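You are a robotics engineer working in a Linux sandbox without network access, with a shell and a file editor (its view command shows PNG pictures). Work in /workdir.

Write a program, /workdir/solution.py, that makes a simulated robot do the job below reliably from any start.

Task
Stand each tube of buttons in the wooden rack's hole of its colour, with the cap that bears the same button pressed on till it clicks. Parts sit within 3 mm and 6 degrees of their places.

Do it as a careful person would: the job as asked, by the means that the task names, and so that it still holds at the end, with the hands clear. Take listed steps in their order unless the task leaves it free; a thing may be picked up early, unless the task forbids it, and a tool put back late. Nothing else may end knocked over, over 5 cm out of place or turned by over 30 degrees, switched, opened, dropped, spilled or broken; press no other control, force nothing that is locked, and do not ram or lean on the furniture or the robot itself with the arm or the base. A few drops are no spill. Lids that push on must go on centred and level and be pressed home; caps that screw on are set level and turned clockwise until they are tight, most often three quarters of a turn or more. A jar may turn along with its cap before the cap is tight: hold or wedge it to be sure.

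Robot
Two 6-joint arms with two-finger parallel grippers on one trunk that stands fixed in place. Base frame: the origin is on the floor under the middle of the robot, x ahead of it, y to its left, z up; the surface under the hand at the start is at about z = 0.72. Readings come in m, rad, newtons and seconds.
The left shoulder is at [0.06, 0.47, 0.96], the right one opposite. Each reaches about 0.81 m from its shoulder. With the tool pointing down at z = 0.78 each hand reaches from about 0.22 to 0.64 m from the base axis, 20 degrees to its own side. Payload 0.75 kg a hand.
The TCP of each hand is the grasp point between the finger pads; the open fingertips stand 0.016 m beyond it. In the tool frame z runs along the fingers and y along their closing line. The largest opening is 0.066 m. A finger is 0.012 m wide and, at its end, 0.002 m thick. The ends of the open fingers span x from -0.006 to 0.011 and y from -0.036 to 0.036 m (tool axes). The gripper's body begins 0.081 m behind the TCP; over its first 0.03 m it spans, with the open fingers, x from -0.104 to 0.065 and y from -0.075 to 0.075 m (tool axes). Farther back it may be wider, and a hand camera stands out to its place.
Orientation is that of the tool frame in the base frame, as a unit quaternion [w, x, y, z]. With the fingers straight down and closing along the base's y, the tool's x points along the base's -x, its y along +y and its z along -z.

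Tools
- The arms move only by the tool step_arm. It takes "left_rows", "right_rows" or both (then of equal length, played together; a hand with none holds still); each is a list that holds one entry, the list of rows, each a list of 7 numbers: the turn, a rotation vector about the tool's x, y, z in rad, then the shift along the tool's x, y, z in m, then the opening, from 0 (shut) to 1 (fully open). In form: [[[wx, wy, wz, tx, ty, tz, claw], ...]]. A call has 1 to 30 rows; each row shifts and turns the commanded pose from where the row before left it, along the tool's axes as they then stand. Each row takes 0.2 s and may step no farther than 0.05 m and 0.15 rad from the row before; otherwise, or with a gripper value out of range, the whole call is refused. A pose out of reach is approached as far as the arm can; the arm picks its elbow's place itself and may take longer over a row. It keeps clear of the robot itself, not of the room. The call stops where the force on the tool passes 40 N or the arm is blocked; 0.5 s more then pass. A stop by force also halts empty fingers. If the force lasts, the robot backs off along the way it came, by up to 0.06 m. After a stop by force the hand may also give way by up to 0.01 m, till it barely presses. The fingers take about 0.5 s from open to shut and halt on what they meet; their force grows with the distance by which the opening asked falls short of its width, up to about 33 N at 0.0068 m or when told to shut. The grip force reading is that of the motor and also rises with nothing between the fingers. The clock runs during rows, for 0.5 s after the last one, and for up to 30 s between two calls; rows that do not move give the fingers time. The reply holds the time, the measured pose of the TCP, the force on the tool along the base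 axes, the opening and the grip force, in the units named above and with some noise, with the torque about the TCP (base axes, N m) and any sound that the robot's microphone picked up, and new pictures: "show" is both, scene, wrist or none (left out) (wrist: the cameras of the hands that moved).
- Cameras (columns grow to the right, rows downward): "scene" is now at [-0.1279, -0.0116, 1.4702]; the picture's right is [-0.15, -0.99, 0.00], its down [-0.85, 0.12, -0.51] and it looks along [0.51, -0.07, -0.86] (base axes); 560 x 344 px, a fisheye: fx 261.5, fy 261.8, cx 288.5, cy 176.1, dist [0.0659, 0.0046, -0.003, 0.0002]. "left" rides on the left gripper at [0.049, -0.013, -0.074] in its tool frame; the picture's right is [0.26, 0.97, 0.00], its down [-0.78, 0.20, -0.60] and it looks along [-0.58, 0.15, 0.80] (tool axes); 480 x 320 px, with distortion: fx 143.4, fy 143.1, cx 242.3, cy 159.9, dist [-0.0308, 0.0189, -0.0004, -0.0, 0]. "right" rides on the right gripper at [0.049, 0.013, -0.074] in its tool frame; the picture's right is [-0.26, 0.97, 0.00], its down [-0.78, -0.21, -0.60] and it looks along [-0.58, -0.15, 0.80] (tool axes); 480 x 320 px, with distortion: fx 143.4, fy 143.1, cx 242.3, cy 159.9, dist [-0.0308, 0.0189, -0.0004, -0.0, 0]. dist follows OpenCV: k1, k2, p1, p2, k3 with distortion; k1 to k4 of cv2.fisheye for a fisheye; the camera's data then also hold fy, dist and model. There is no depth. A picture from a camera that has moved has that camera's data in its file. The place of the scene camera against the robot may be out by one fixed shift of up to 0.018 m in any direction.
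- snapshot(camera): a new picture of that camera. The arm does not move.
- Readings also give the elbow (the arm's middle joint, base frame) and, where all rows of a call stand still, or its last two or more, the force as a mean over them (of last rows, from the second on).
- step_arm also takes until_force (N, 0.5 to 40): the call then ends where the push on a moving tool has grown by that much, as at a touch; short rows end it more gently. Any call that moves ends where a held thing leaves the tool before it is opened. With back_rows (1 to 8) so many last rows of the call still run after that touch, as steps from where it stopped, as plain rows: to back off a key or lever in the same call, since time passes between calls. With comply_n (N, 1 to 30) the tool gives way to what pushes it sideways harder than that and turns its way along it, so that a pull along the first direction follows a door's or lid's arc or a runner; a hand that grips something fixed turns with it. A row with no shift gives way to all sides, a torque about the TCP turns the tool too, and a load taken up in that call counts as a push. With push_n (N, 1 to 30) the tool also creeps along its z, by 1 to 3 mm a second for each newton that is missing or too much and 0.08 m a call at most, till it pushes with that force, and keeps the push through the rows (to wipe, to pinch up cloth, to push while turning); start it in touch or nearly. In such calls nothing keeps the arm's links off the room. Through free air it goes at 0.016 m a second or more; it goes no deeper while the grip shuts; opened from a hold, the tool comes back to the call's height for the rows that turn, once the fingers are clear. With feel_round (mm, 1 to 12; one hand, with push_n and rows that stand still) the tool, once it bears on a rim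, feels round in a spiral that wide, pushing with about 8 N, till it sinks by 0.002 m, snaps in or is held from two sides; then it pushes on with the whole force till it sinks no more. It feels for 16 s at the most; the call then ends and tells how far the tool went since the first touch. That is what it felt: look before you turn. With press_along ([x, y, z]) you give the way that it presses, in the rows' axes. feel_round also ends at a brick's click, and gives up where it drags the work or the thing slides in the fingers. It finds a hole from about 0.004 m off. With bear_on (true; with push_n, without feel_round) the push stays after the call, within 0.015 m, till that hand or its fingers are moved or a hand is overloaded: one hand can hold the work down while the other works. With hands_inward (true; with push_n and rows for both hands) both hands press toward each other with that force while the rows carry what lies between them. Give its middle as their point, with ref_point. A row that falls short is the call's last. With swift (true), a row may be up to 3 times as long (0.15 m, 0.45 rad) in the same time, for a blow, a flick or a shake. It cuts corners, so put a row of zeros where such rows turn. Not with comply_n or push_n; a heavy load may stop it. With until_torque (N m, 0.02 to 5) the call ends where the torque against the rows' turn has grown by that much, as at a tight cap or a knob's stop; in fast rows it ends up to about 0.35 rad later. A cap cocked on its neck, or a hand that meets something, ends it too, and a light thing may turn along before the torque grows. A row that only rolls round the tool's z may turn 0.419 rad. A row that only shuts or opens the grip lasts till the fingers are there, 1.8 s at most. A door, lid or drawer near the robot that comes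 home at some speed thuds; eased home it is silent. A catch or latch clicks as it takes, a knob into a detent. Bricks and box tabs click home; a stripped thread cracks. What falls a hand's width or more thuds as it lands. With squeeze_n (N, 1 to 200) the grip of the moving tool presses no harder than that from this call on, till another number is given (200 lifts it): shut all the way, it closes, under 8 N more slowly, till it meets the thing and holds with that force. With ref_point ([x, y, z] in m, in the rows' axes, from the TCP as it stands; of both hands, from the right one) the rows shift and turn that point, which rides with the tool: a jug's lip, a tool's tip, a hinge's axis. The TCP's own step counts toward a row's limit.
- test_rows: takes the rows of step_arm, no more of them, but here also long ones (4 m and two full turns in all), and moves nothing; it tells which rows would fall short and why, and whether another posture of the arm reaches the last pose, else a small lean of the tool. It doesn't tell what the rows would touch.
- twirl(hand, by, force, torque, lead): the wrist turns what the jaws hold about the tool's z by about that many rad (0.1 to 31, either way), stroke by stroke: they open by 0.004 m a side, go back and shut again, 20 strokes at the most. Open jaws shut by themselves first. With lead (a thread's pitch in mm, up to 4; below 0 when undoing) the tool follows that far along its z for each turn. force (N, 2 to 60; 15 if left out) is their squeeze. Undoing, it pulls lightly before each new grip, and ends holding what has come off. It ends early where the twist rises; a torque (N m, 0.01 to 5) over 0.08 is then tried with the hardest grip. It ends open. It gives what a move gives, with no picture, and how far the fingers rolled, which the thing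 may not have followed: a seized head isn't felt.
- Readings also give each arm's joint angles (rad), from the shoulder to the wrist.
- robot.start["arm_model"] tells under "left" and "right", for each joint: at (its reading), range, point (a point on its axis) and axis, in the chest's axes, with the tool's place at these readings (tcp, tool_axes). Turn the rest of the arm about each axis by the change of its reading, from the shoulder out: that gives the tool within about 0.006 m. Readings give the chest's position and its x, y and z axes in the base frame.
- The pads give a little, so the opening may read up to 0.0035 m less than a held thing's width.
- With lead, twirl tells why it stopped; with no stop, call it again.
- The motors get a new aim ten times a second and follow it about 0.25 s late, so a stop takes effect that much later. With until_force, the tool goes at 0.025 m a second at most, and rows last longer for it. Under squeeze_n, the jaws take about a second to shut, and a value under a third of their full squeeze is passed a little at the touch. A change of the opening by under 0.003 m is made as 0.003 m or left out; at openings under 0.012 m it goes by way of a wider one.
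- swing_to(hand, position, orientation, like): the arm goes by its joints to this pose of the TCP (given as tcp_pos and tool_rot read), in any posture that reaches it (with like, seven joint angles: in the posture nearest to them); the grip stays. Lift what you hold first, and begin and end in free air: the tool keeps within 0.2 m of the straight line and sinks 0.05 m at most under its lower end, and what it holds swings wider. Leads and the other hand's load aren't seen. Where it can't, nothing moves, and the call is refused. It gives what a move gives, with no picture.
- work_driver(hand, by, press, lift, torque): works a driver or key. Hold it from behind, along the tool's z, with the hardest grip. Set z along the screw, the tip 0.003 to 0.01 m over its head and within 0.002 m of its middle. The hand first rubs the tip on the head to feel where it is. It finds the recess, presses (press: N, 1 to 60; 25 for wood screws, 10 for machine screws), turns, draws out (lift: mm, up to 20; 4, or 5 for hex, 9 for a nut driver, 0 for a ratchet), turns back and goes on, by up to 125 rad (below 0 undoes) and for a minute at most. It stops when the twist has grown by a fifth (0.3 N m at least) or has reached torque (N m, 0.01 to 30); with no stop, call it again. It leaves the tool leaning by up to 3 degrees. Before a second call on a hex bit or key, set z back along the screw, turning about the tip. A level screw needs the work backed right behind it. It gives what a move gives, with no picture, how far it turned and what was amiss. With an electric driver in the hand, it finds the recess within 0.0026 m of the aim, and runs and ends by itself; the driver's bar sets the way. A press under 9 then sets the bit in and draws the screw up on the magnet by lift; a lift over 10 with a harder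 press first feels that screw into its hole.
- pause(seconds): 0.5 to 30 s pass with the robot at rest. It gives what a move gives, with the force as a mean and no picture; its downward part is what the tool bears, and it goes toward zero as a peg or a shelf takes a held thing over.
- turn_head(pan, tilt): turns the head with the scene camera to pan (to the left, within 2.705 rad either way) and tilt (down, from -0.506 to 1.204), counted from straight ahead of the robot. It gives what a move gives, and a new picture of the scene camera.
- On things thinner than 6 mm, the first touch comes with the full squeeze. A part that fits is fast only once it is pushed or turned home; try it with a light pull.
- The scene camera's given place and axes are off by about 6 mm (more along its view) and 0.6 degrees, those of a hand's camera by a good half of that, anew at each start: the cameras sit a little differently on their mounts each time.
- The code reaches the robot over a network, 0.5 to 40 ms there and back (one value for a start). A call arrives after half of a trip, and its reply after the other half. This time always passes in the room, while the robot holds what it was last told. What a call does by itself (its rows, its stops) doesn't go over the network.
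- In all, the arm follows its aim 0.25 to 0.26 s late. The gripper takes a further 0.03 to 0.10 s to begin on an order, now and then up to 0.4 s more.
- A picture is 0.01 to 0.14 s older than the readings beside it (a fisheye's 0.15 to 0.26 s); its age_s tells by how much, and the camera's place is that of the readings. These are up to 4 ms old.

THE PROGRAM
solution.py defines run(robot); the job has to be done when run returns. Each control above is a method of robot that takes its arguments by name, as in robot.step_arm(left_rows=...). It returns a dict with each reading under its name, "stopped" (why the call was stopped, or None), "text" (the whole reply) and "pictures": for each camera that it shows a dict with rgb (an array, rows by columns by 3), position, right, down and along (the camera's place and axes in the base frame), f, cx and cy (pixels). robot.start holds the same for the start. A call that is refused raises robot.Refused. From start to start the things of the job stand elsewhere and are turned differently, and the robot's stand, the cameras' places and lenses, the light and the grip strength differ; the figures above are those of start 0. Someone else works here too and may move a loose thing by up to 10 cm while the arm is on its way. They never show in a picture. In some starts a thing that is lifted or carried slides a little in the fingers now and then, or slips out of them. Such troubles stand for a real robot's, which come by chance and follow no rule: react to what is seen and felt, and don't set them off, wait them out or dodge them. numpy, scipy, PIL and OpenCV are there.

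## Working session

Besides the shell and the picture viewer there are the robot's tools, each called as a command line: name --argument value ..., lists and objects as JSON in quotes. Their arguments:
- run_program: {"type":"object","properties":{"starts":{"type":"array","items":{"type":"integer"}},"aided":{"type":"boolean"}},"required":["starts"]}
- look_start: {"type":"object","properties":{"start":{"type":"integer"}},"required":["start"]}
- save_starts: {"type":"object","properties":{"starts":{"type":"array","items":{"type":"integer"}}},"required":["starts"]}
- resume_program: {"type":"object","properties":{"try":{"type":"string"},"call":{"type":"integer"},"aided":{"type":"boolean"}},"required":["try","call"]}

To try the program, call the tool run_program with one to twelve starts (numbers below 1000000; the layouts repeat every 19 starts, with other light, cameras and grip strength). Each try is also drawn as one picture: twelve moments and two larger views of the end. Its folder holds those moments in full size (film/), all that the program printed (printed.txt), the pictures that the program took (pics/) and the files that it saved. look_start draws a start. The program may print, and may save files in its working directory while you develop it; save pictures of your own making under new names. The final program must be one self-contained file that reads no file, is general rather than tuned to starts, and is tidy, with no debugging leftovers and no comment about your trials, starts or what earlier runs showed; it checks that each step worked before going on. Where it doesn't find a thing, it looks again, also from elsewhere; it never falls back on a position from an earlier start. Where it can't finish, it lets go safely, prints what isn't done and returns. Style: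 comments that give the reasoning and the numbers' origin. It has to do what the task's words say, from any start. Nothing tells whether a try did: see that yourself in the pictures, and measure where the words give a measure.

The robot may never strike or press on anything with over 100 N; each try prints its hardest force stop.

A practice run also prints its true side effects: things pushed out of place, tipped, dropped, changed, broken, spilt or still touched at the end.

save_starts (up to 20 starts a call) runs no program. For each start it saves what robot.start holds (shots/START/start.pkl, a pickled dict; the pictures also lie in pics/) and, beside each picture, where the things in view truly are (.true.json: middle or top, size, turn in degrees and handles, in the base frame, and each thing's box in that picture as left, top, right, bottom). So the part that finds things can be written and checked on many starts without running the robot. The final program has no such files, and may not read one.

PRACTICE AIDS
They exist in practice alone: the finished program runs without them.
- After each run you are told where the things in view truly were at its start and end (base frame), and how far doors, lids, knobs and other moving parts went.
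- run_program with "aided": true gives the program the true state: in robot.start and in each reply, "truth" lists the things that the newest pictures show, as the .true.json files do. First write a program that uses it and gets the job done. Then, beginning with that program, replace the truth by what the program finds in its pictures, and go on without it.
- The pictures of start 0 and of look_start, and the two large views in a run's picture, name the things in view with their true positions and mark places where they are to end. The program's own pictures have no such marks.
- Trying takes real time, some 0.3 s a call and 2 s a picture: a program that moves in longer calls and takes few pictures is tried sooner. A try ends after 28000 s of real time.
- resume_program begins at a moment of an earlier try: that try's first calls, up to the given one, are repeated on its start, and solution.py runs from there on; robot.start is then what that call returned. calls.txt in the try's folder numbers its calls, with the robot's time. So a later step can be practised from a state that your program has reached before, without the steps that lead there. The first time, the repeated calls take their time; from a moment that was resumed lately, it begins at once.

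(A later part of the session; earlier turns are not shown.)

```bash
cd /workdir && cat src/10_base.py src/15_view.py src/20_arm.py src/30_rack.py
```

```text
import cv2
import numpy as np
from scipy.ndimage import distance_transform_edt, maximum_filter
from scipy.optimize import linear_sum_assignment
from scipy.spatial.transform import Rotation

# ------------------------------------------------------------------ the things
# Sizes in metres, measured on the things themselves.
TABLE = 0.72
RACK_HALF = np.array([0.190, 0.042])
RACK_TOP = TABLE + 0.044
HOLE_U = (np.arange(7) - 3) * 0.052     # along the rack, from its middle
HOLE_V = 0.0098                         # across it, away from the label
HOLE_R = 0.0163
TUBE_R, TUBE_H = 0.015, 0.080
CAP_R, CAP_H = 0.0185, 0.016            # the height includes its button
BUTTON_R = 0.0117
HOLE_DEPTH = 0.030
MOUTH = RACK_TOP - HOLE_DEPTH + TUBE_H  # the top of a tube in the rack
CAP_DEPTH = 0.010                       # how far a cap goes over its tube
CLEAR = MOUTH + 0.026                   # things are carried this high, over the capped tubes
DECK_FRONT, DECK_TOP = 0.178, 0.833     # the robot's own deck, as test_rows keeps the hand off it
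COLOURS = ("black", "blue", "green", "yellow", "orange", "red", "pink")
# The buttons' hues with the table taken as white, and how far each may stray: about half
# the way to its neighbour. Black has none; it is known by being dark.
HUES = np.radians([222, 152, 49, 24, -3, -25])
HUE_PLAY = np.radians([28, 32, 14, 14, 14, 16])
UP = np.array([0.0, 0.0, 1.0])


class Trouble(Exception):
    """A step did not work out; the message says what was seen or felt."""


class Stopped(Trouble):
    """The robot ended a move early."""


# -------------------------------------------------------------------- geometry
def rot(v):
    """Rotation matrix of a rotation vector."""
    return cv2.Rodrigues(np.array(v, float))[0]


def rotvec(R):
    return Rotation.from_matrix(R).as_rotvec()


def unit(v):
    return v / (np.linalg.norm(v, axis=-1, keepdims=True) + 1e-12)


def norm(v):
    return float(np.linalg.norm(v))


def at(xy, z):
    return np.array([xy[0], xy[1], z])


def tool_axes(heading, lean):
    """Fingers down, leaning towards `heading`, closing level; the camera is behind."""
    return rot([0, 0, heading]) @ rot([0, -lean, 0]) @ np.diag([-1.0, 1.0, -1.0])


def slopes(f, n):
    """Value and Jacobian of f at the origin of n variables."""
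    f0 = f(np.zeros(n))
    return f0, np.array([(f(e) - f0) / 1e-6 for e in np.eye(n) * 1e-6]).T


def ramp(x, low, high):
    return np.clip((x - low) / (high - low), 0, 1)


def grid(*axes):
    return np.stack(np.meshgrid(*axes, indexing="ij"), -1)


def block(*spans):
    """The corners of a box."""
    return grid(*spans).reshape(-1, 3)


def sample(image, uv, how=cv2.INTER_LINEAR):
    uv = uv.astype(np.float32)
    return cv2.remap(image, uv[..., 0], uv[..., 1], how, borderMode=cv2.BORDER_REPLICATE)


# -------------------------------------------------------------------- pictures
class View:
    """A picture, its lens, and the place `c` and axes `R` it was taken from."""

    def __init__(self, picture):
        self.lens = picture
        self.rgb = picture["rgb"].astype(np.float32)
        self.c = np.array(picture["position"], float)
        axes = np.array([picture["right"], picture["down"], picture["along"]]).T
        self.R = Rotation.from_matrix(axes).as_matrix()
        self.free = np.ones(self.rgb.shape[:2], bool)   # pixels that the robot does not hide

    def pixels(self, Y):
        """Pixels of points in the camera's axes; far outside for those out of sight."""
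        p, d = self.lens, [float(k) for k in self.lens["dist"]]
        z = np.maximum(Y[..., 2], 1e-4)
        x, y = np.clip(Y[..., 0] / z, -20, 20), np.clip(Y[..., 1] / z, -20, 20)
        r2 = x * x + y * y + 1e-12
        if p["model"] == "fisheye":
            t = np.arctan(np.sqrt(r2))
            t2 = t * t
            s = t * (1 + t2 * (d[0] + t2 * (d[1] + t2 * (d[2] + t2 * d[3])))) / np.sqrt(r2)
            u, v = x * s, y * s
        else:
            k = np.minimum(r2, 5.0)     # the polynomial holds only as far as the corners
            s = 1 + k * (d[0] + k * (d[1] + k * d[4]))
            u = x * s + 2 * d[2] * x * y + d[3] * (r2 + 2 * x * x)
            v = y * s + 2 * d[3] * x * y + d[2] * (r2 + 2 * y * y)
        return np.stack([p["f"] * u + p["cx"], p["fy"] * v + p["cy"]], -1)

    def project(self, X):
        return self.pixels((X - self.c) @ self.R)

    def read(self, image, uv):
        """The values of an image at the nearest pixels."""
        k = np.clip(uv + 0.5, 0, np.array(image.shape[1::-1]) - 1).astype(int)
        return image[k[..., 1], k[..., 0]]

    def sees(self, uv, border=3):
        inside = (uv > border) & (uv < np.array(self.free.shape[::-1]) - 1 - border)
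        return inside.all(-1) & self.read(self.free, uv)

    def cover(self, X, margin=2):
        """The pixels that a convex body with corners X covers."""
        Y = (X - self.c) @ self.R
        mask = np.zeros(self.free.shape, np.uint8)
        if Y[:, 2].max() > 0.005:
            Y[:, 2] = np.maximum(Y[:, 2], 0.005)
            hull = cv2.convexHull(np.int32(np.clip(self.pixels(Y) + 0.5, -4000, 4000)))
            cv2.fillConvexPoly(mask, hull, 1)
            if margin:
                cv2.polylines(mask, [hull], True, 1, 2 * margin)
        return mask > 0

    def find_colours(self):
        """How much each pixel looks like each of the buttons (black: how dark it is).

        The light and the camera tint the picture, so the bare table serves as white: of the
        table's pixels, the greyer half, which leaves out the wood and the buttons."""
        uv = self.project(block(np.arange(0.2, 0.66, 0.008), np.arange(-0.3, 0.6, 0.008), [TABLE]))
        uv = np.unique(uv[self.sees(uv)] // 6, axis=0) * 6 + 3
        table = self.read(self.rgb, uv) + 1 if len(uv) > 30 else self.rgb[self.free][::50] + 1
        table = table[table.max(1) >= 0.7 * np.median(table.max(1))]
        grey = table.min(1) / table.max(1)
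        rgb = cv2.GaussianBlur(self.rgb, (0, 0), 0.5) / np.median(table[grey >= np.median(grey)], 0)
        a, b = rgb @ np.float32([1, -0.5, -0.5]), rgb @ np.float32([0, 0.866, -0.866])
        value = rgb.max(2) + 0.05
        self.tint, self.hue = np.hypot(a, b) / value, np.arctan2(b, a)
        off = (self.hue[..., None] - HUES + np.pi) % (2 * np.pi) - np.pi
        # The tubes' milky wall leaves the buttons a tint of about 0.25; the table has under 0.08.
        colours = ramp(self.tint, 0.07, 0.25)[..., None] * np.exp(-(off / HUE_PLAY) ** 2)
        self.colours = np.dstack([-np.log(value) / 0.7, colours]).astype(np.float32)


def find_edges(image, layer, uv, n, reach):
    """Strongest rise of the image's layers along the normals n, within `reach` pixels of uv.

    Gives the edge points and their contrast, which is 0 where none lies in the stretch."""
    s, each = np.arange(-reach - 1, reach + 1.01, 0.25), np.arange(len(uv))
    line = uv[:, None] + s[:, None] * n[:, None]
    side = (n[:, ::-1] * [1, -1])[:, None]
    f = (sum(sample(image, line + k * side, cv2.INTER_CUBIC) for k in (-1, 0, 1)) / 3)[each, :, layer]
    rise, s = f[:, 6:] - f[:, :-6], s[3:-3]     # over 1.5 pixels, about the lens's blur
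    k = np.clip((rise * np.exp(-0.5 * (s / (1.5 * reach)) ** 2)).argmax(1), 1, len(s) - 2)
    a, b, c = (rise[each, k + j] for j in (-1, 0, 1))
    d = s[k] + 0.25 * np.clip(0.5 * (a - c) / np.minimum(a - 2 * b + c, -1e-6), -1, 1)
    return uv + d[:, None] * n, b * (np.abs(d) < reach)


def robust_fit(misses, y, prior, soft, noise):
    """Gauss-Newton on pixel misses (Cauchy, `soft` pixels) with a zero-mean prior (information).

    Gives the parameters, the information that the pixels alone hold, and the misses."""
    for _ in range(3):
        r, J = slopes(lambda e: misses(y + e), len(y))
        w = 1 / (1 + (r / soft) ** 2) / noise ** 2
        info = J.T @ (J * w[:, None])
        y = y - np.linalg.solve(info + prior, J.T @ (w * r) + prior @ y)
    return y, info, misses(y)


class Outline:
    """The edges of a body, to be laid on those of a picture by a shift and a turn.

    Each point X has a tangent T, a normal N to its lighter side, the one of the picture's
    `layers` that shows it, the least contrast that counts, a scatter and a bias in pixels, and
    in `slack` how many pixels it moves with each of a few unknowns, such as the blur."""

    def __init__(self, layers, X, T, N, layer, least, scatter, bias, slack):
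        self.layers, self.X, self.T, self.N, self.slack = np.float32(np.dstack(layers)), X, T, N, slack
        self.layer, self.least, self.scatter, self.bias = (
            np.broadcast_to(a, len(X)) for a in (layer, least, scatter, bias))

    def search(self, view, pivot, spread, use, stages, bonus=None):
        """Random search, ever narrower, for the move at which the edges `use` have most contrast.

        The move is a shift and a turn about the pivot, with the covariance `spread`. A stage
        gives its share of that spread, its number of tries, and how far to each side of an
        edge the picture is read."""
        X, N = np.float32(self.X[use] - pivot), np.float32(self.N[use])
        logs = np.log(cv2.GaussianBlur(self.layers, (0, 0), 1.0) + 12)
        logs[~view.free] = np.nan
        logs = np.pad(logs, ((1, 1), (1, 1), (0, 0)), constant_values=np.nan)
        top, rng = np.array(logs.shape[1::-1]) - 1, np.random.default_rng(0)
        root, best = np.linalg.cholesky(spread), np.zeros((1, 6))
        for share, count, apart in stages:
            y = best[rng.integers(len(best), size=count)] + share * rng.normal(size=(count, 6)) @ root.T
            y[:len(best)] = best
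            turns = np.float32(Rotation.from_rotvec(-y[:, 3:]).as_matrix() @ view.R)
            shifts = np.float32((pivot + y[:, None, :3] - view.c) @ view.R)
            sides = []
            for s in (apart, -apart):
                uv = np.clip(view.pixels((X + s * N) @ turns + shifts) + 1.5, 0, top).astype(int)
                sides.append(logs[uv[..., 1], uv[..., 0], self.layer[use]])
            # An edge counts for a contrast of up to 30 % and against the move when under 8 %.
            score = np.nansum(np.clip(sides[0] - sides[1], -0.3, 0.3) - 0.08, 1)
            score -= 0.1 * (np.linalg.solve(root, y.T) ** 2).sum(0)
            if bonus:
                score += bonus(lambda X: view.pixels((X - pivot) @ turns + shifts))
            best = y[np.argsort(-score)[:12]]
        return best[0]

    def fit(self, view, pivot, spread, y, reaches):
        """Refine a move to a part of a pixel. Gives it, the information that the picture holds
        on it, and which of the points are in sight and which lie on an edge."""
        y = np.r_[y, np.zeros(self.slack.shape[1])]
        prior = np.eye(len(y))
        prior[:6, :6] = np.linalg.inv(spread)
        info, found = 0 * prior, np.zeros(len(self.X), bool)

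        def project(X, y):
            return view.project(pivot + y[:3] + (X - pivot) @ rot(y[3:6]).T)

        for reach in reaches:
            uv = project(self.X, y)
            n = unit(project(self.X + 1e-4 * self.T, y) - uv)[:, ::-1] * [1, -1]
            scale = ((project(self.X + 1e-4 * self.N, y) - uv) * n).sum(1) * 10
            n *= np.sign(scale)[:, None]
            # Where a millimetre is under a quarter of a pixel, neighbouring edges run together.
            seen = view.sees(uv) & (np.abs(scale) > 0.25)
            offset = self.bias + self.slack @ y[6:]
            edge, contrast = find_edges(self.layers, self.layer, uv + offset[:, None] * n, n, reach)
            k = seen & (contrast > self.least)
            found[:] = False
            if k.sum() < 6:
                break
            y, info, r = robust_fit(
                lambda y: (((project(self.X[k], y) - edge[k]) * n[k]).sum(1) + self.bias[k] + self.slack[k] @ y[6:])
                / self.scatter[k], y, prior, reach / 1.8, 1.0)
            found[k] = np.abs(r) < 1.1
            self.r = np.full(len(k), np.nan); self.r[k] = r * self.scatter[k]; self.uv = project(self.X, y); self.y = y  # DEV
        info = info[:6, :6] - info[:6, 6:] @ np.linalg.solve(info[6:, 6:] + prior[6:, 6:], info[6:, :6])
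        return y[:6], info, seen, found


# ---------------------------------------------------------------------- an arm
JOINTS = [0, 1, 3, 4, 5, 6]     # the third of the seven readings is not a joint
OPEN = 0.066
STIFFNESS = np.array([100, 135, 220, 55, 55, 55])   # N m/rad: motor torque over its lag


class Arm:
    """Kinematics of one arm, and moves to true poses that allow for the joints' friction."""

    def __init__(self, job, side):
        start = job.robot.start
        model, chest = start["arm_model"][side], np.array(start["chest position"])
        self.job, self.side = job, side
        self.zero = np.array(model["at"])[JOINTS]
        self.range = np.array(model["range"])[JOINTS]
        self.points = np.array(model["point"])[JOINTS] + chest
        self.axes = unit(np.array(model["axis"])[JOINTS])
        self.tcp = np.array(model["tcp"]) + chest
        self.tool = Rotation.from_matrix(np.array(model["tool_axes"]).T).as_matrix()
        self.shoulder = self.points[1]
        self.sign = np.sign(self.shoulder[1])
        self.links = np.linalg.norm(np.diff([*self.points[[1, 2, 4]], self.tcp], axis=0), axis=1)
        self.shape, rates = slopes(lambda e: self.angles(*self.chain(self.zero + e)[:2]), 6)
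        self.sense = np.sign(np.diag(rates))
        view = View(start["pictures"][side])
        self.eye = self.tool.T @ (view.c - self.tcp), self.tool.T @ view.R
        # Its errors in the job's calibration: 6 joint zeros, the foot's shift and turn,
        # the camera's shift and turn on its mount.
        first = 3 if side == "left" else 21
        self.errors = slice(first, first + 18)
        self.q = self.zero.copy()
        self.aim = self.zero.copy()         # the joint angles last commanded
        self.sent = self.tcp, self.tool     # the same as a pose, which the rows go on from
        self.gap = self.opening = OPEN
        self.force, self.elbow = np.zeros(3), np.array(start[side + "_elbow"])
        self.way = np.zeros(6)              # the way each joint last turned
        # How far the aim must lead each joint to turn it down or up (rad), learnt as it moves.
        self.lead = np.array([[-3, 3], [-32, 11], [-6, 7], [-4, 4], [-8, 1], [-5, 5]]) * 1e-3

    def chain(self, q):
        """TCP, tool axes and Jacobian of the flawless arm."""
        R, t, axes, points = np.eye(3), np.zeros(3), [], []
        for axis, point, turn in zip(self.axes, self.points, q - self.zero):
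            axes.append(R @ axis)
            points.append(R @ point + t)
            R = R @ rot(axis * turn)
            t = points[-1] - R @ point
        p = R @ self.tcp + t
        return p, R @ self.tool, np.vstack([np.cross(axes, p - np.array(points)).T, np.transpose(axes)])

    def angles(self, p, R):
        """Swing, rise, elbow, roll, bend and twist of the flawless arm; NaN out of reach."""
< truncated lines 317-407 >
...rning = np.abs(q - was) > 0.0012      # less than this the joints do not resolve
            self.way[turning] = np.sign(q - was)[turning]
            was[turning] = q[turning]
            aims.append(self.led(was, self.way))
        self.send(aims)
        if learn:
            steady = (path[-1] - [start, *path][max(len(path) - 3, 0)]) * self.way > 0.004
            for j in np.nonzero(steady & (np.abs(self.q - start) > 0.008))[0]:
                k = int(self.way[j] > 0)
                seen = (self.aim - self.q)[j] / self.load(self.q)[j, k]
                self.lead[j, k] += 0.15 * np.clip(seen - self.lead[j, k], -0.008, 0.008)

    def move(self, p, R, step=0.02, learn=True):
        """Go straight to a pose at `step` metres a row, easing in so as not to overshoot."""
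        p0, R0 = self.pose()
        turn = rotvec(R @ R0.T)
        n = int(max(norm(p - p0) / step, norm(turn) / (4 * step))) + 1
        parts = np.r_[1:n, [n - 0.4, n - 0.1] if step > 0.008 else [], n] / n
        self.follow([self.reach(p0 + k * (p - p0), rot(k * turn) @ R0) for k in parts], learn)

    def swing(self, p, R):
        """Go to a pose by the joints, so that the wrist never straightens, at an even height."""
        q0, q1, z0 = self.q, self.reach(p, R), self.pose()[0][2]
        n = int((np.abs(q1 - q0) / [0.06, 0.06, 0.09, 0.11, 0.11, 0.11]).max()) + 3
        path = []
        for k in 0.5 - 0.5 * np.cos(np.arange(1, n + 1) / n * np.pi):
            q = q0 + k * (q1 - q0)
            here, axes, _ = self.true(q)
            even = self.solve(at(here, z0 + k * (p[2] - z0)), axes)
            path.append(q if np.isnan(even).any() else even)
        self.follow(path)

    def settle(self, target, R, point, across=0.001, upright=0.003):
        """Correct till `point` (in the tool's axes) is at the target, within the tolerances."""
        for _ in range(5):
            here, axes, J = self.true(self.q)
            miss = np.r_[target - here - axes @ point, rotvec(R @ axes.T)]
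            if norm(miss[:2]) < across and abs(miss[2]) < upright and norm(miss[3:]) < 0.025:
                return
            # The big joints stick at steps of about 2 mrad. Those that are within a step stay
            # put, and the wrist makes up for them at the cost of a fraction of a degree.
            J[:3] += np.cross(J[3:].T, axes @ point).T
            weight = np.array([1, 1, across / upright, 0.03, 0.03, 0.03])
            use = np.abs(np.linalg.solve(J, miss)) > [0.0016, 0.003, 0.003, 0, 0, 0.008]
            turn = np.zeros(6)
            turn[use] = np.linalg.lstsq(J[:, use] * weight[:, None], miss * weight, rcond=None)[0]
            way = np.sign(turn) * (np.abs(turn) > 0.001)
            # A joint that fell short is already at the end of its dead band: push on from there.
            aim = np.where(way == self.way, self.aim + 0.7 * turn, self.led(self.q + turn, way))
            self.way = np.where(way == 0, self.way, way)
            self.send([np.where(way == 0, self.aim, aim)])

    def lower(self, xy, R, point, z, gain, most, force=0):
        """Bring `point` down the plumb line at xy towards the height z, yielding its height
        after each small step. Where it is held up, press harder by `gain` newtons a step.

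        An aim that merely lay deeper would also push outwards, as the joints differ in
        stiffness; so each joint is given the lag that makes its share of a plumb force."""
        fix, now, step = np.zeros(6), self.where(point)[2], 0 if force else 0.0028
        for _ in range(25):
            q = self.reach(at(xy, now - step) - R @ point, R)
            J = self.true(q)[2]
            rising = J[2] + np.cross(J[3:].T, R @ point)[:, 2]
            way = np.clip(np.linalg.solve(J, -np.eye(6)[2]) / 0.5, -1, 1)
            self.send([self.led(q, way) + fix - force * rising / STIFFNESS])
            was, now = now, self.where(point)[2]
            yield now
            fix = np.clip(fix + 0.5 * (self.reach(at(xy, now) - R @ point, R) - self.q), -0.015, 0.015)
            if was - now < 0.0008:
                force, step = force + gain, 0.0005
            if now < z or force > most:
                return

    def relax(self):
        """Stop pressing, without moving."""
        self.way = np.zeros(6)
        self.send([self.led(self.q, self.way)])

    def grip(self, opening):
        self.opening = min(opening, OPEN)
        self.send([self.aim] * 2)


# ------------------------------------------------- calibration against the rack
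HOLE, PATCH, LABEL, RIM, STRIP = range(5)
# Blur moves each kind of edge by a part of a pixel, most where a thin white strip makes it.
EDGE_BIAS = np.array([-0.36, -0.12, -0.44, -0.11, -0.65])


def rack_outline():
    """Points on the edges of the rack's top, normals to their lighter side, and their kinds."""
    rows = []

    def line(a, b, n, kind, count):
        z = 0.0 if kind == RIM else 0.00055     # the label's thickness
        rows.extend((*np.add(a, np.subtract(b, a) * t), z, *n, 0, kind)
                    for t in (np.arange(count) + 0.5) / count)

    for u in HOLE_U:
        for a in np.arange(24) * np.pi / 12:
            n = np.cos(a), np.sin(a)
            rows.append((u + HOLE_R * n[0], HOLE_V + HOLE_R * n[1], -0.0003, *n, 0, HOLE))
        u += 0.0004
        line((u - 0.018, -0.028), (u + 0.018, -0.028), (0, -1), PATCH, 6)
        line((u - 0.018, -0.0148), (u + 0.018, -0.0148), (0, 1), STRIP, 6)
        for s in (-1, 1):
            line((u + s * 0.0206, -0.025), (u + s * 0.0206, -0.018), (s, 0), PATCH, 3)
    line((-0.18, -0.0132), (0.18, -0.0132), (0, -1), LABEL, 40)
    line((-0.18, -0.0389), (0.18, -0.0389), (0, 1), LABEL, 40)
    line((-0.185, 0.0418), (0.185, 0.0418), (0, 1), RIM, 60)
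    for s in (-1, 1):
        line((s * 0.1845, -0.035), (s * 0.1845, -0.016), (-s, 0), LABEL, 5)
        line((s * 0.1893, -0.005), (s * 0.1893, 0.038), (s, 0), RIM, 10)
    rows = np.array(rows)
    return rows[:, :3], rows[:, 3:6], rows[:, 6].astype(int)


RACK_X, RACK_N, RACK_KIND = rack_outline()


def patches(o, Q):
    """Three points on each of the label's coloured patches."""
    return o + grid(HOLE_U, [-0.012, 0, 0.012]) @ [Q[:, 0], Q[:, 0]] - 0.0215 * Q[:, 1]


def fit_rack(view, o, Q, spread, order):
    """The rack's shift and turn about the camera, and their information; None if no match."""
    N = RACK_N @ Q.T
    # Holes differ from wood in red, patches from white in their weakest colour, wood in blue.
    layers, layer = (view.rgb[..., 0], view.rgb.min(2), view.rgb[..., 2]), np.array([0, 1, 2, 2, 1])
    outline = Outline(layers, o + RACK_X @ Q.T, np.cross(UP, N), N, layer[RACK_KIND], 7, 0.45,
                      EDGE_BIAS[RACK_KIND], 0.2 * np.eye(5)[RACK_KIND])
    ends = RACK_N[:, 1] == 0
    use = (RACK_KIND != STRIP) & (ends | (np.arange(len(N)) % 2 == 0) & (RACK_KIND != PATCH))

    def colours_agree(project):
        """One hole is like the next; only the label tells them apart."""
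        uv = project(patches(o, Q).reshape(-1, 3))
        own = view.read(view.colours, uv)[..., np.arange(21), np.repeat(order, 3)]
        return ((np.clip(own, 0, 1) - 0.3) * view.sees(uv)).sum(-1)

    stages = [(1.2, 8000, 0.006), (0.5, 2000, 0.005), (0.25, 2000, 0.004), (0.12, 2000, 0.003), (0.06, 2000, 0.002)]
    if np.trace(spread) < 0.02 ** 2:
        stages = [(share, 400, apart) for share, _, apart in stages[::2]]
    y = outline.search(view, view.c, spread, use, stages, colours_agree)
    y, info, seen, found = outline.fit(view, view.c, spread, y, (3, 2, 1.5, 1.2))
    view.match = found.sum(), seen.sum()  # DEV
    agree = colours_agree(lambda X: view.project(view.c + y[:3] + (X - view.c) @ rot(y[3:]).T))
    return (y, info) if found.sum() >= max(35, 0.5 * seen.sum()) and agree > -1 else None


def fit_fingertips(view, arm, e, spread):
    """The camera's shift and turn on its mount, from the outline of the two fingertips."""
    # Corners of a tip's outline: x, y beyond the finger's inner face, z.
    corners = np.array([[11.2, 5.65, 4], [8.85, 0, 16], [-1.3, -0.1, 16], [-6.8, 1.3, 0]]) * 1e-3
    X, T = [], []
    for s in (-1, 1):
        V = (corners + [0, arm.gap / 2, 0]) * [1, s, 1]
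        X += [V[i] + t * (V[i + 1] - V[i]) for i in range(3) for t in np.linspace(0.2, 0.85, 6)]
        T += [s * (V[i + 1] - V[i]) for i in range(3) for _ in range(6)]
    X, T = np.array(X), np.array(T)

    def project(X, y):
        return view.pixels((X - arm.eye[0] - e[:3] - y[:3]) @ (rot(e[3:] + y[3:]) @ arm.eye[1]))

    uv = project(X, np.zeros(6))
    n = unit(project(X + 0.01 * T, np.zeros(6)) - uv)[:, ::-1] * [-1, 1]
    bright = view.rgb.max(2)
    logs = np.log(cv2.GaussianBlur(bright, (0, 0), 1.0) + 10)
    shifts = block(*[np.arange(-12, 13) * 0.001] * 3)
    uv = project(X - shifts[:, None], np.zeros(6))
    score = np.clip(sample(logs, uv + 2 * n) - sample(logs, uv - 2 * n), -0.6, 0.6).sum(1)
    y = np.r_[shifts[score.argmax()], 0, 0, 0]
    for reach in (2.5, 1.5):
        edge, contrast = find_edges(cv2.merge([bright] * 3), 0, project(X, y), n, reach)
        k = contrast > 12
        if k.sum() < 26:
            return None
        y, info, r = robust_fit(lambda y: ((project(X[k], y) - edge[k]) * n[k]).sum(1),
                                y, np.linalg.inv(spread), reach / 3, 1.0)
    return (y, info) if (np.abs(r) < 0.7).sum() >= 26 else None


def finger_hull(gap, s, grow=0.0):
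    """Corners of a finger in the tool's axes: a wedge that widens towards the gripper's body."""
    sections = ((0.016, -0.002, 0.009, 0.002), (-0.01, -0.009, 0.015, 0.012),
                (-0.035, -0.015, 0.021, 0.019), (-0.062, -0.021, 0.026, 0.024))
    return np.array([[x, s * (gap / 2 + y), z + grow] for z, back, front, thick in sections
                     for x in (back - grow, front + grow) for y in (-grow, thick + grow)])


class Robot:
    """The two arms with their cameras, calibrated against the rack as the work goes on."""

    def __init__(self, robot):
        self.robot = robot
        self.arms = [Arm(self, "left"), Arm(self, "right")]
        # The state is the rack's x, y and heading, then each arm's errors (see Arm). The spreads
        # follow the data sheet: degrees in the wrist, millimetres at the TCP and on the mount.
        arm = [0.015] * 3 + [0.06, 0.06, 0.03] + [0.010] * 3 + [0.006] * 3 + [0.004] * 3 + [0.005] * 3
        self.state = np.zeros(39)
        self.spread = np.diag(np.r_[0.018, 0.018, 0.03, arm, arm] ** 2)
        self.order = list(range(7))     # the colour of each hole; read from the label later
        self.heard = ""

    def call(self, name, **arguments):
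        reply = getattr(self.robot, name)(**arguments)
        for arm in self.arms:
            if arm.side + "_joint angles" in reply:
                arm.read(reply)
        self.heard += "".join(line for line in reply.get("text", "").splitlines() if line.startswith("heard"))
        return reply

    def rack(self, state=None):
        x, y, heading = (self.state if state is None else state)[:3]
        return np.array([x, y, RACK_TOP]), rot([0, 0, heading])

    def hole(self, k):
        o, Q = self.rack()
        return o + Q @ [HOLE_U[k], HOLE_V, 0]

    def snapshot(self, arm):
        """A picture from the hand at rest, placed by the calibration, with the fingers masked."""
        view = View(self.call("snapshot", camera=arm.side)["pictures"][arm.side])
        view.arm, view.q = arm, arm.q.copy()
        self.place(view)
        for s in (-1, 1):
            view.free &= ~view.cover(view.tcp + finger_hull(arm.gap, s, 0.0008) @ view.tool.T)
        view.find_colours()
        return view

    def rise(self, arm, z):
        p, R = arm.pose()
        if p[2] < z - 0.004:
            arm.move(at(p, z), R)

    def park(self, arm):
        """Out of the other arm's way and the head's sight, high above the table's end."""
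        p = np.array([0.33, 0.42 * arm.sign, 1.02])
        if norm(arm.pose()[0] - p) > 0.04:
            self.rise(arm, CLEAR + 0.03)
            arm.swing(p, tool_axes(arm.bearing(p), 0))

    def go(self, arm, p, R):
        """Over everything to a pose above the table."""
        self.park(self.arms[arm is self.arms[0]])
        self.rise(arm, min(p[2], CLEAR + 0.03))
        arm.swing(p, R)

    def place(self, view):
        view.c, view.R = view.arm.camera(view.q, self.state[view.arm.errors])
        view.tcp, view.tool, _ = view.arm.true(view.q)

    def absorb(self, miss, which, noise, info):
        """Iterated Kalman update. `miss(state)` is the measured less the predicted value, with
        information `info`, blurred by the covariance `noise`; it depends on the entries `which`."""
        gain = info @ np.linalg.inv(np.eye(len(info)) + noise @ info)
        before, x = self.state, self.state.copy()
        pick = np.eye(len(x))[:, which]
        for _ in range(3):
            r, J = slopes(lambda e: miss(x + pick @ e), len(which))
            H = -J @ pick.T
            K = self.spread @ H.T @ gain @ np.linalg.inv(np.eye(len(r)) + H @ self.spread @ H.T @ gain)
            x = before + K @ (r + H @ (x - before))
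        self.state, self.spread = x, self.spread - K @ H @ self.spread
        self.spread = (self.spread + self.spread.T) / 2

    def see_fingertips(self, view):
        which = np.arange(39)[view.arm.errors][12:]
        e, spread = self.state[which], self.spread[np.ix_(which, which)]
        fit = fit_fingertips(view, view.arm, e, spread)
        if fit is None:
            return False
        y, info = fit
        seen = e + y + np.linalg.pinv(info, 1e-9) @ np.linalg.solve(spread, y)     # less the prior's pull
        self.absorb(lambda x: seen - x[which], which, np.diag([0.0005] * 3 + [0.002] * 3) ** 2, info)
        return True

    def see_rack(self, view):
        """Match the rack in a hand's picture and improve the calibration by it."""
        arm, (o, Q) = view.arm, self.rack()
        which = np.r_[0:3, arm.errors]
        pick = np.eye(39)[:, which]
        self.place(view)

        def move(state):
            """How the rack would seem shifted and turned about the camera in another state."""
            (c, R), (o1, Q1) = arm.camera(view.q, state[arm.errors]), self.rack(state)
            back = view.R @ R.T
            return np.r_[back @ (o1 + Q1 @ Q.T @ (view.c - o) - c), rotvec(back @ Q1 @ Q.T)]

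        H = slopes(lambda e: move(self.state + pick @ e), len(which))[1] @ pick.T
        noise = np.diag([0.0004] * 3 + [0.002] * 3) ** 2        # what the arm's model leaves out
        spread = H @ self.spread @ H.T + noise
        fit = fit_rack(view, o, Q, spread, self.order)
        if fit is None:
            return False
        y, info = fit
        view.fix = y  # DEV
        y = y + np.linalg.pinv(info, 1e-9) @ np.linalg.solve(spread, y)
        self.absorb(lambda x: y - move(x), which, noise, info)
        self.place(view)
        return True
```

```bash
cd /workdir && sed -n 50,150p src/20_arm.py; cat src/35_find.py
```

```text
        p = R @ self.tcp + t
        return p, R @ self.tool, np.vstack([np.cross(axes, p - np.array(points)).T, np.transpose(axes)])

    def angles(self, p, R):
        """Swing, rise, elbow, roll, bend and twist of the flawless arm; NaN out of reach."""
        z, (upper, fore, hand) = R[..., 2], self.links
        w = p - hand * z - self.shoulder
        d = np.linalg.norm(w, axis=-1)
        with np.errstate(invalid="ignore"):
            elbow = np.arccos((d * d - upper ** 2 - fore ** 2) / (2 * upper * fore))
        swing = np.arctan2(w[..., 1], w[..., 0])
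        rise = np.arcsin(w[..., 2] / d) + np.arctan2(fore * np.sin(elbow), upper + fore * np.cos(elbow))
        level = np.stack([np.cos(swing), np.sin(swing), 0 * swing], -1)
        forearm = np.cos(rise - elbow)[..., None] * level + np.sin(rise - elbow)[..., None] * UP
        hinge, wrist = np.cross(UP, level), np.cross(forearm, z)
        roll = np.arctan2((np.cross(hinge, wrist) * forearm).sum(-1), (hinge * wrist).sum(-1))
        twist = np.arctan2((wrist * R[..., 0]).sum(-1), (wrist * R[..., 1]).sum(-1))
        return np.stack([swing, rise, elbow, roll, np.arccos((forearm * z).sum(-1)), twist], -1)

    def true(self, q, e=None):
        e = self.job.state[self.errors] if e is None else e
        p, R, J = self.chain(q + e[:6])
        Q = rot(e[9:12])
        return self.shoulder + Q @ (p - self.shoulder) + e[6:9], Q @ R, J

    def pose(self):
        return self.true(self.q)[:2]

    def where(self, point):
        p, R = self.pose()
        return p + R @ point

    def camera(self, q, e):
        p, R, _ = self.true(q, e)
        return p + R @ (self.eye[0] + e[12:15]), R @ rot(e[15:18]) @ self.eye[1]

    def solve(self, p, R):
        """Joint readings that truly give these poses; NaN for those out of reach."""
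        e = self.job.state[self.errors]
        Q = rot(e[9:12])
        angles = self.angles(self.shoulder + (p - self.shoulder - e[6:9]) @ Q, Q.T @ R)
        q = (self.zero + self.sense * (angles - self.shape) - e[:6] + np.pi) % (2 * np.pi) - np.pi
        inside = (q > self.range[:, 0] + 0.05) & (q < self.range[:, 1] - 0.05)
        return np.where(inside.all(-1, keepdims=True), q, np.nan)

    def reach(self, p, R):
        q = self.solve(p, R)
        if np.isnan(q).any():
            raise Trouble(f"the {self.side} arm cannot reach {np.round(p, 3)}")
        return q

    def read(self, reply):
        """Take in the readings; the TCP's are finer than the joints', so it corrects them."""
        q = np.array(reply[self.side + "_joint angles"])[JOINTS]
        p, _, J = self.chain(q)
        self.q = q + np.linalg.pinv(J[:3]) @ (reply[self.side + "_tcp_pos"] - p)
        self.gap = reply[self.side + "_finger_gap"]
        self.force, self.elbow = np.array(reply[self.side + "_ft_force"]), np.array(reply[self.side + "_elbow"])

    def bearing(self, p):
        return np.arctan2(p[1] - self.shoulder[1], p[0] - self.shoulder[0])

    def load(self, q):
        """Factors on the leads: the shoulder's friction grows with the weight's lever."""
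        p, R, _ = self.chain(q)
        factors = np.ones((6, 2))
        factors[1, 0] = (norm((p - 0.7 * self.links[2] * R[:, 2] - self.shoulder)[:2]) / 0.56) ** 1.3
        return factors

    def led(self, q, way):
        """The aim at which the joints, turning the given ways, come to rest at q."""
        lead = self.lead * self.load(q)
        return q + lead.mean(1) + way * (lead[:, 1] - lead[:, 0]) / 2

    def send(self, aims):
        """Command these joint angles, one to a row, split where a row would be too long."""
        rows, claw = [], float(self.opening / OPEN)
        for aim in aims:
            (p0, R0), (p1, R1) = self.sent, self.chain(aim)[:2]
            turn = rotvec(R0.T @ R1)
            n = int(max(norm(p1 - p0) / 0.048, norm(turn) / 0.145)) + 1
            rows += [[*(turn / n).tolist(), *((R0 @ rot(turn * k / n)).T @ (p1 - p0) / n).tolist(), claw]
                     for k in range(n)]
            self.sent, self.aim = (p1, R1), aim
        for k in range(0, len(rows), 30):
            reply = self.job.call("step_arm", **{self.side + "_rows": [rows[k:k + 30]]})
            if reply["stopped"]:
                self.aim, self.sent = self.q.copy(), self.chain(self.q)[:2]
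                raise Stopped(reply["stopped"])

    def follow(self, path, learn=True):
        """Drag the joints along a path: each aim leads its joint in the way that it turns."""
        aims, start, was = [], self.q, self.q.copy()
        self.way = np.zeros(6)
        for q in path:
            turning = np.abs(q - was) > 0.0012      # less than this the joints do not resolve
            self.way[turning] = np.sign(q - was)[turning]
            was[turning] = q[turning]
            aims.append(self.led(was, self.way))
        self.send(aims)
        if learn:


# ------------------------------------------------------------ finding the things
PITCH = 0.003
CELLS = grid(np.arange(0.186, 0.72, PITCH), np.arange(-0.60, 0.68, PITCH), [TABLE])[:, :, 0]


def ring(radius, z, n, start=0.0, end=2 * np.pi):
    a = start + (np.arange(n) + 0.5) / n * (end - start)
    return np.c_[radius * np.cos(a), radius * np.sin(a), np.full(n, z)]


def facing(camera, foot, axis=UP):
    """Axes (as rows) at a thing's foot: away from the camera, across, and along the thing."""
    across = unit(np.cross(axis, foot - camera))
    return np.stack([np.cross(across, axis), across, axis + 0 * across], -2)


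def drum(x, y, radius, top, bottom=TABLE):
    return [x, y, 0] + np.vstack([ring(radius, bottom, 12), ring(radius, top, 12)])


def rack_in_scene(view):
    """The rack's x, y and heading, by a drawing of it laid on a plan view of the table, and the
    colour of each hole; None if it is not there."""
    plan = sample(view.rgb, view.project(CELLS + (RACK_TOP - TABLE) * UP))
    plan = np.log(np.pad(plan, ((70, 70), (0, 0), (0, 0)), "edge") + 20)
    plan -= cv2.GaussianBlur(plan, (0, 0), 30)
    steps, best = np.arange(-66, 67) * PITCH, (-1,)
    for heading in np.radians(np.arange(-130, -49, 1.5)):
        u, v = np.moveaxis(grid(steps, steps) @ rot([0, 0, heading])[:2, :2], -1, 0)
        beside = np.abs(u[..., None] - HOLE_U).min(-1)
        drawing = np.where(((v > -0.039) & (v < -0.013))[..., None], [230, 230, 225], [185, 150, 95])
        drawing[(np.abs(v + 0.0215) < 0.0066) & (beside < 0.0206)] = 130
        drawing[np.hypot(beside, v - HOLE_V) < HOLE_R] = 55, 40, 20
        drawing[(np.abs(u) > RACK_HALF[0]) | (v > RACK_HALF[1])] = 185
        mask = np.float32((np.abs(u) < RACK_HALF[0] + 0.006) & (np.abs(v - 0.004) < RACK_HALF[1] + 0.004))
        drawing = np.log(cv2.GaussianBlur(np.float32(drawing), (0, 0), 0.9) + 20)
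        score = np.nan_to_num(cv2.matchTemplate(plan, drawing, cv2.TM_CCOEFF_NORMED, mask=mask), 0, 0, 0, 0)
        i, j = np.unravel_index(score.argmax(), score.shape)
        best = max(best, (score[i, j], CELLS[0, 0, 0] + (i - 4) * PITCH, CELLS[0, 0, 1] + (j + 66) * PITCH, heading))
    view.likeness = best[0]  # DEV
    if best[0] < 0.55:      # the rack itself scores about 0.9
        return None
    # The drawing fits nearly as well one hole farther on; the label's seven colours decide.
    Q, readings = rot([0, 0, best[3]]), []
    for shift in (0, -1, 1):
        o = at(best[1:3], RACK_TOP) + shift * (HOLE_U[1] - HOLE_U[0]) * Q[:, 0]
        uv = view.project(patches(o, Q))
        colours = view.read(view.colours, uv)
        colours[..., 0] -= 4 * np.maximum(view.read(view.tint, uv) - 0.15, 0)
        colours = np.clip(colours, 0, 1).mean(1)
        order = linear_sum_assignment(-colours)[1]
        readings.append((colours[range(7), order].sum() - 0.3 * abs(shift), [*o[:2], best[3]], list(order)))
    view.readings = readings  # DEV
    merit, *found = max(readings)
    return found if merit > 3 else None


# Points in the axes of `facing`: those that must have the buttons' colour, in groups that must
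# each have it, and last those round about that must not.
PATTERNS = {
    "cap": [np.r_[ring(0.007, 0.0155, 6), ring(0.003, 0.0155, 2)], ring(0.0175, 0.0135, 10)],
    "tube": [np.r_[ring(0.007, 0.078, 6), ring(0.003, 0.078, 2)],
             block([-0.004], [-0.006, 0, 0.006], [0.042, 0.055]), block([-0.004], [-0.006, 0, 0.006], [0.014, 0.028]),
             np.r_[block([0], [-0.02, 0.02], [0.02, 0.045, 0.07]), ring(0.021, 0.08, 2, -1, 1), ring(0.021, 0, 2, 2, 4.3)]]}


def screen(view, rack, posts):
    """For each pixel, how far off (in plan) the nearest known thing stands that it shows."""
    depth = np.where(view.free, np.inf, 0)
    depth[view.cover(block([-0.3, DECK_FRONT], [-0.7, 0.7], [DECK_TOP - 0.02, DECK_TOP]))
          & (view.c[0] < DECK_FRONT)] = 0
    solids = [drum(*post) for post in posts]
    solids += [rack[0] + block([u, u + 0.038], [-0.042, 0.042], [TABLE - RACK_TOP, 0]) @ rack[1].T
               for u in np.arange(-5, 5) * 0.038]
    for X in solids:
        depth = np.where(view.cover(X, 1), np.minimum(depth, norm((X.mean(0) - view.c)[:2])), depth)
    return depth


def likeness(view, kind, feet, depth):
    """How much it looks as if a thing of each colour stood at each foot, 0 to 1; NaN if hidden."""
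    axes, far = facing(view.c, feet), np.linalg.norm((feet - view.c)[:, :2], axis=1)[:, None]
    means = []
    for k, points in enumerate(PATTERNS[kind]):
        uv = view.project(feet[:, None] + points @ axes)
        seen = view.sees(uv, 1) & (view.read(depth, uv) > far - 0.01)
        colours = sample(view.colours[..., :4], uv), sample(view.colours[..., 4:], uv)
        colours = np.concatenate(colours, -1)
        if k < len(PATTERNS[kind]) - 1:
            colours[..., 0] -= 4 * np.maximum(view.read(view.tint, uv) - 0.15, 0)    # dark, but coloured
        count = np.where(seen.mean(1) > 0.35, seen.sum(1), np.nan)
        means.append((colours * seen[..., None]).sum(1) / count[:, None])
    return np.clip(np.fmin.reduce(means[:-1]) + 0 * means[0] - means[-1], 0, 1)


def button_colours(view, thing, foot):
    """How much the top button of a thing at this foot has each colour, 0 to 1."""
    uv = view.project(foot + PATTERNS[thing.kind][0])
    colours, seen = view.read(view.colours, uv), view.sees(uv, 1)
    colours[:, 0] -= 4 * np.maximum(view.read(view.tint, uv) - 0.15, 0)
    return np.clip(colours[seen], 0, 1).sum(0) / max(seen.sum(), 4)


def votes(view, kind, depth):
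    """What one picture says for (above 0) or against a thing of each colour in each cell."""
    top = CELLS + PATTERNS[kind][0][0, 2] * UP
    uv = view.project(top)
    du, dv = np.gradient(uv, PITCH, axis=(0, 1))
    pixels = np.abs(du[..., 0] * dv[..., 1] - du[..., 1] * dv[..., 0]) * np.pi * BUTTON_R ** 2
    # A button of a few pixels runs together with what lies round it, and is placed badly.
    weight = ramp(pixels, 6, 24) if view.lens["model"] == "fisheye" else ramp(pixels, 15, 90)
    weight *= view.sees(uv, 2) & (view.read(depth, uv) > np.linalg.norm((top - view.c)[..., :2], axis=-1) - 0.01)
    score = np.zeros(CELLS.shape[:2] + (7,), np.float32)
    cells = np.nonzero((weight > 0) & (view.read(view.colours.max(2), uv) > 0.2))
    for k in range(0, len(cells[0]), 20000):
        part = cells[0][k:k + 20000], cells[1][k:k + 20000]
        score[part] = np.nan_to_num(likeness(view, kind, CELLS[part], depth))
    score = cv2.GaussianBlur(cv2.dilate(score, np.ones((3, 3))), (0, 0), 1.0)
    return (score - 0.15) * weight[..., None]


# The edges of a cap and a tube, as measured in pictures of them: an arc on the far side (0) or
# the near one (pi), or the two flanks (None); radius; heights; whether the inside is the lighter.
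# A tube's clear wall shows, faintly, against its own shadow and anything dark.
EDGES = {
    "cap": [(0, 0.0121, [0.0156], False), (np.pi, 0.0120, [0.0141], False),      # the button
            (np.pi, 0.0184, [0.0130], True), (np.pi, 0.0184, [0.0], True), (None, 0.0185, [0.002, 0.012], True)],
    "tube": [(0, 0.0119, [0.0788], False), (np.pi, 0.0142, [0.0802], False),     # top button, rim
             (np.pi, 0.0121, [0.0032], False), (None, 0.0125, [0.008, 0.07], False),     # the stack
             (np.pi, 0.0147, [0.0], True), (None, 0.0150, [0.003, 0.05], True)]}         # the wall


def fit_thing(view, thing, foot, axis, pivot, spread):
    """Foot and axis of a tube or a cap near the given ones, and the share of each edge that is seen.

    `spread` is the covariance of its shift and its turn about the pivot."""
    A = facing(view.c, foot, axis)
    rows, off = [], abs((foot - view.c) @ A[0])
    for group, (side, radius, heights, lighter) in enumerate(EDGES[thing.kind]):
        flank = np.pi / 2 + np.arcsin(min(radius / off, 0.9))    # where the line of sight grazes it
        if side is None:
            X = np.vstack([ring(radius, z, 2, -2 * flank, 2 * flank) for z in np.linspace(*heights, 8)])
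        else:
            half = flank if side == 0 else np.pi - flank if lighter or thing.kind == "cap" else 0.9
            X = ring(radius, heights[0], 18 if side == 0 else 14, side - half, side + half)
        N = unit(X * [1, 1, 0])
        rows += [(*x, *(UP if side is None else np.cross(UP, n)), *n, lighter, group) for x, n in zip(X, N)]
    rows = np.array(rows)
    X, T, radial = foot + rows[:, :3] @ A, rows[:, 3:6] @ A, rows[:, 6:9] @ A
    lighter, group = rows[:, 9] > 0, rows[:, 10].astype(int)
    N = unit(np.cross(T, X - view.c))       # square to the line of sight, so that it holds edge-on too
    N *= np.sign((N * (radial + 0.3 * np.where(group == 0, 1, -1)[:, None] * axis)).sum(1))[:, None]
    slack, scatter = 0.3 * np.eye(6)[group], np.where(lighter, 0.6, 0.5)
    if thing.kind == "tube":        # each button lies off the middle by about a millimetre
        millimetre = np.linalg.norm(view.project(X + 0.001 * N) - view.project(X), axis=1)
        slack = np.c_[slack, *(N @ A[:2].T * (millimetre * (group == k))[:, None] for k in (0, 2))]
        scatter = np.where(group == 3, 1.1 * millimetre, scatter)
    # The buttons are darker than white in their weakest colour; their own hue is taken as
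    # darker still, so that they stand out against dark things as well.
    weakest, k = view.rgb.min(2), thing.index
    own = view.rgb.mean(2) if k == 0 else \
        (weakest + 12) * np.exp(-1.5 * view.tint * np.maximum(np.cos(view.hue - HUES[k - 1]), 0) ** 4)
    outline = Outline((own, weakest, weakest), X, T, N * np.where(lighter, -1, 1)[:, None], lighter.astype(int),
                      np.where(lighter, 4, 7), scatter, 0, slack)
    y, step = np.zeros(6), 1.3 * norm(foot - view.c) / view.lens["f"]
    if np.trace(spread[:3, :3]) > 0.002 ** 2:
        y = outline.search(view, pivot, spread, group >= 0, [(1.3, 2500, 1.3 * step), (0.5, 600, step), (0.2, 400, 0.8 * step)])
    y, info, seen, found = outline.fit(view, pivot, spread, y, (2.0, 1.5, 1.2))
    view.outline, view.info = outline, info  # DEV
    shares = np.bincount(group, found) / np.maximum(np.bincount(group, seen), 0.5 * np.bincount(group))
    return pivot + y[:3] + rot(y[3:]) @ (foot - pivot), rot(y[3:]) @ axis, shares


def standing(within):
    """The spread of a thing that stands on the table, whose height is known to a millimetre."""
    return np.diag([within, within, 0.001, 0.003, 0.003, 0.003]) ** 2


def hide_holes(view, rack):
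    """The holes' rims look like a tube's foot, so they are left out of a picture."""
    mask = np.zeros(view.free.shape, np.uint8)
    for u in HOLE_U:
        uv = view.project(rack[0] + (ring(HOLE_R, 0, 32) + [u, HOLE_V, 0]) @ rack[1].T)
        if np.abs(uv).max() < 1000:
            cv2.polylines(mask, [np.int32(uv + 0.5)], True, 1, 3)
    view.free = view.free & (mask == 0)


class Clutter:
    """The other things on the table: cubes that lie before something coloured or before an
    edge in most of the pictures that show them. Shadows are soft and do not count."""
    SIZE = 2 * PITCH

    def __init__(self, views, depths):
        cubes = CELLS[::2, ::2, None] + (np.arange(10)[:, None] + 0.5) * self.SIZE * UP
        seen, taken = np.zeros((2,) + cubes.shape[:3])
        for view, depth in zip(views, depths):
            light = np.log(cv2.GaussianBlur(view.rgb.mean(2), (0, 0), 0.8) + 10)
            marked = (cv2.morphologyEx(light, cv2.MORPH_GRADIENT, np.ones((3, 3))) > 0.17) | (view.tint > 0.2)
            uv = view.project(cubes)
            weight = view.sees(uv) * (view.read(cv2.erode(np.float32(depth), np.ones((5, 5))), uv) > 9)
            weight = weight * ramp(np.linalg.norm(cubes - view.c, axis=-1), 0.5, 0.3)
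            seen += weight
            taken += weight * view.read(marked, uv)
        full = taken > 0.65 * seen + 0.4
        full &= np.logical_and.accumulate(maximum_filter(full, (3, 3, 1)), 2)     # nothing floats
        full = np.pad(full, ((0, 0), (0, 0), (0, 4)))
        self.room = (distance_transform_edt(~full) - 0.5) * self.SIZE if full.any() else np.ones(full.shape)

    def distance(self, X):
        k = np.clip((X - CELLS[0, 0]) / self.SIZE + [0.5, 0.5, 0], 0, np.array(self.room.shape) - 1).astype(int)
        return self.room[k[..., 0], k[..., 1], k[..., 2]]
```

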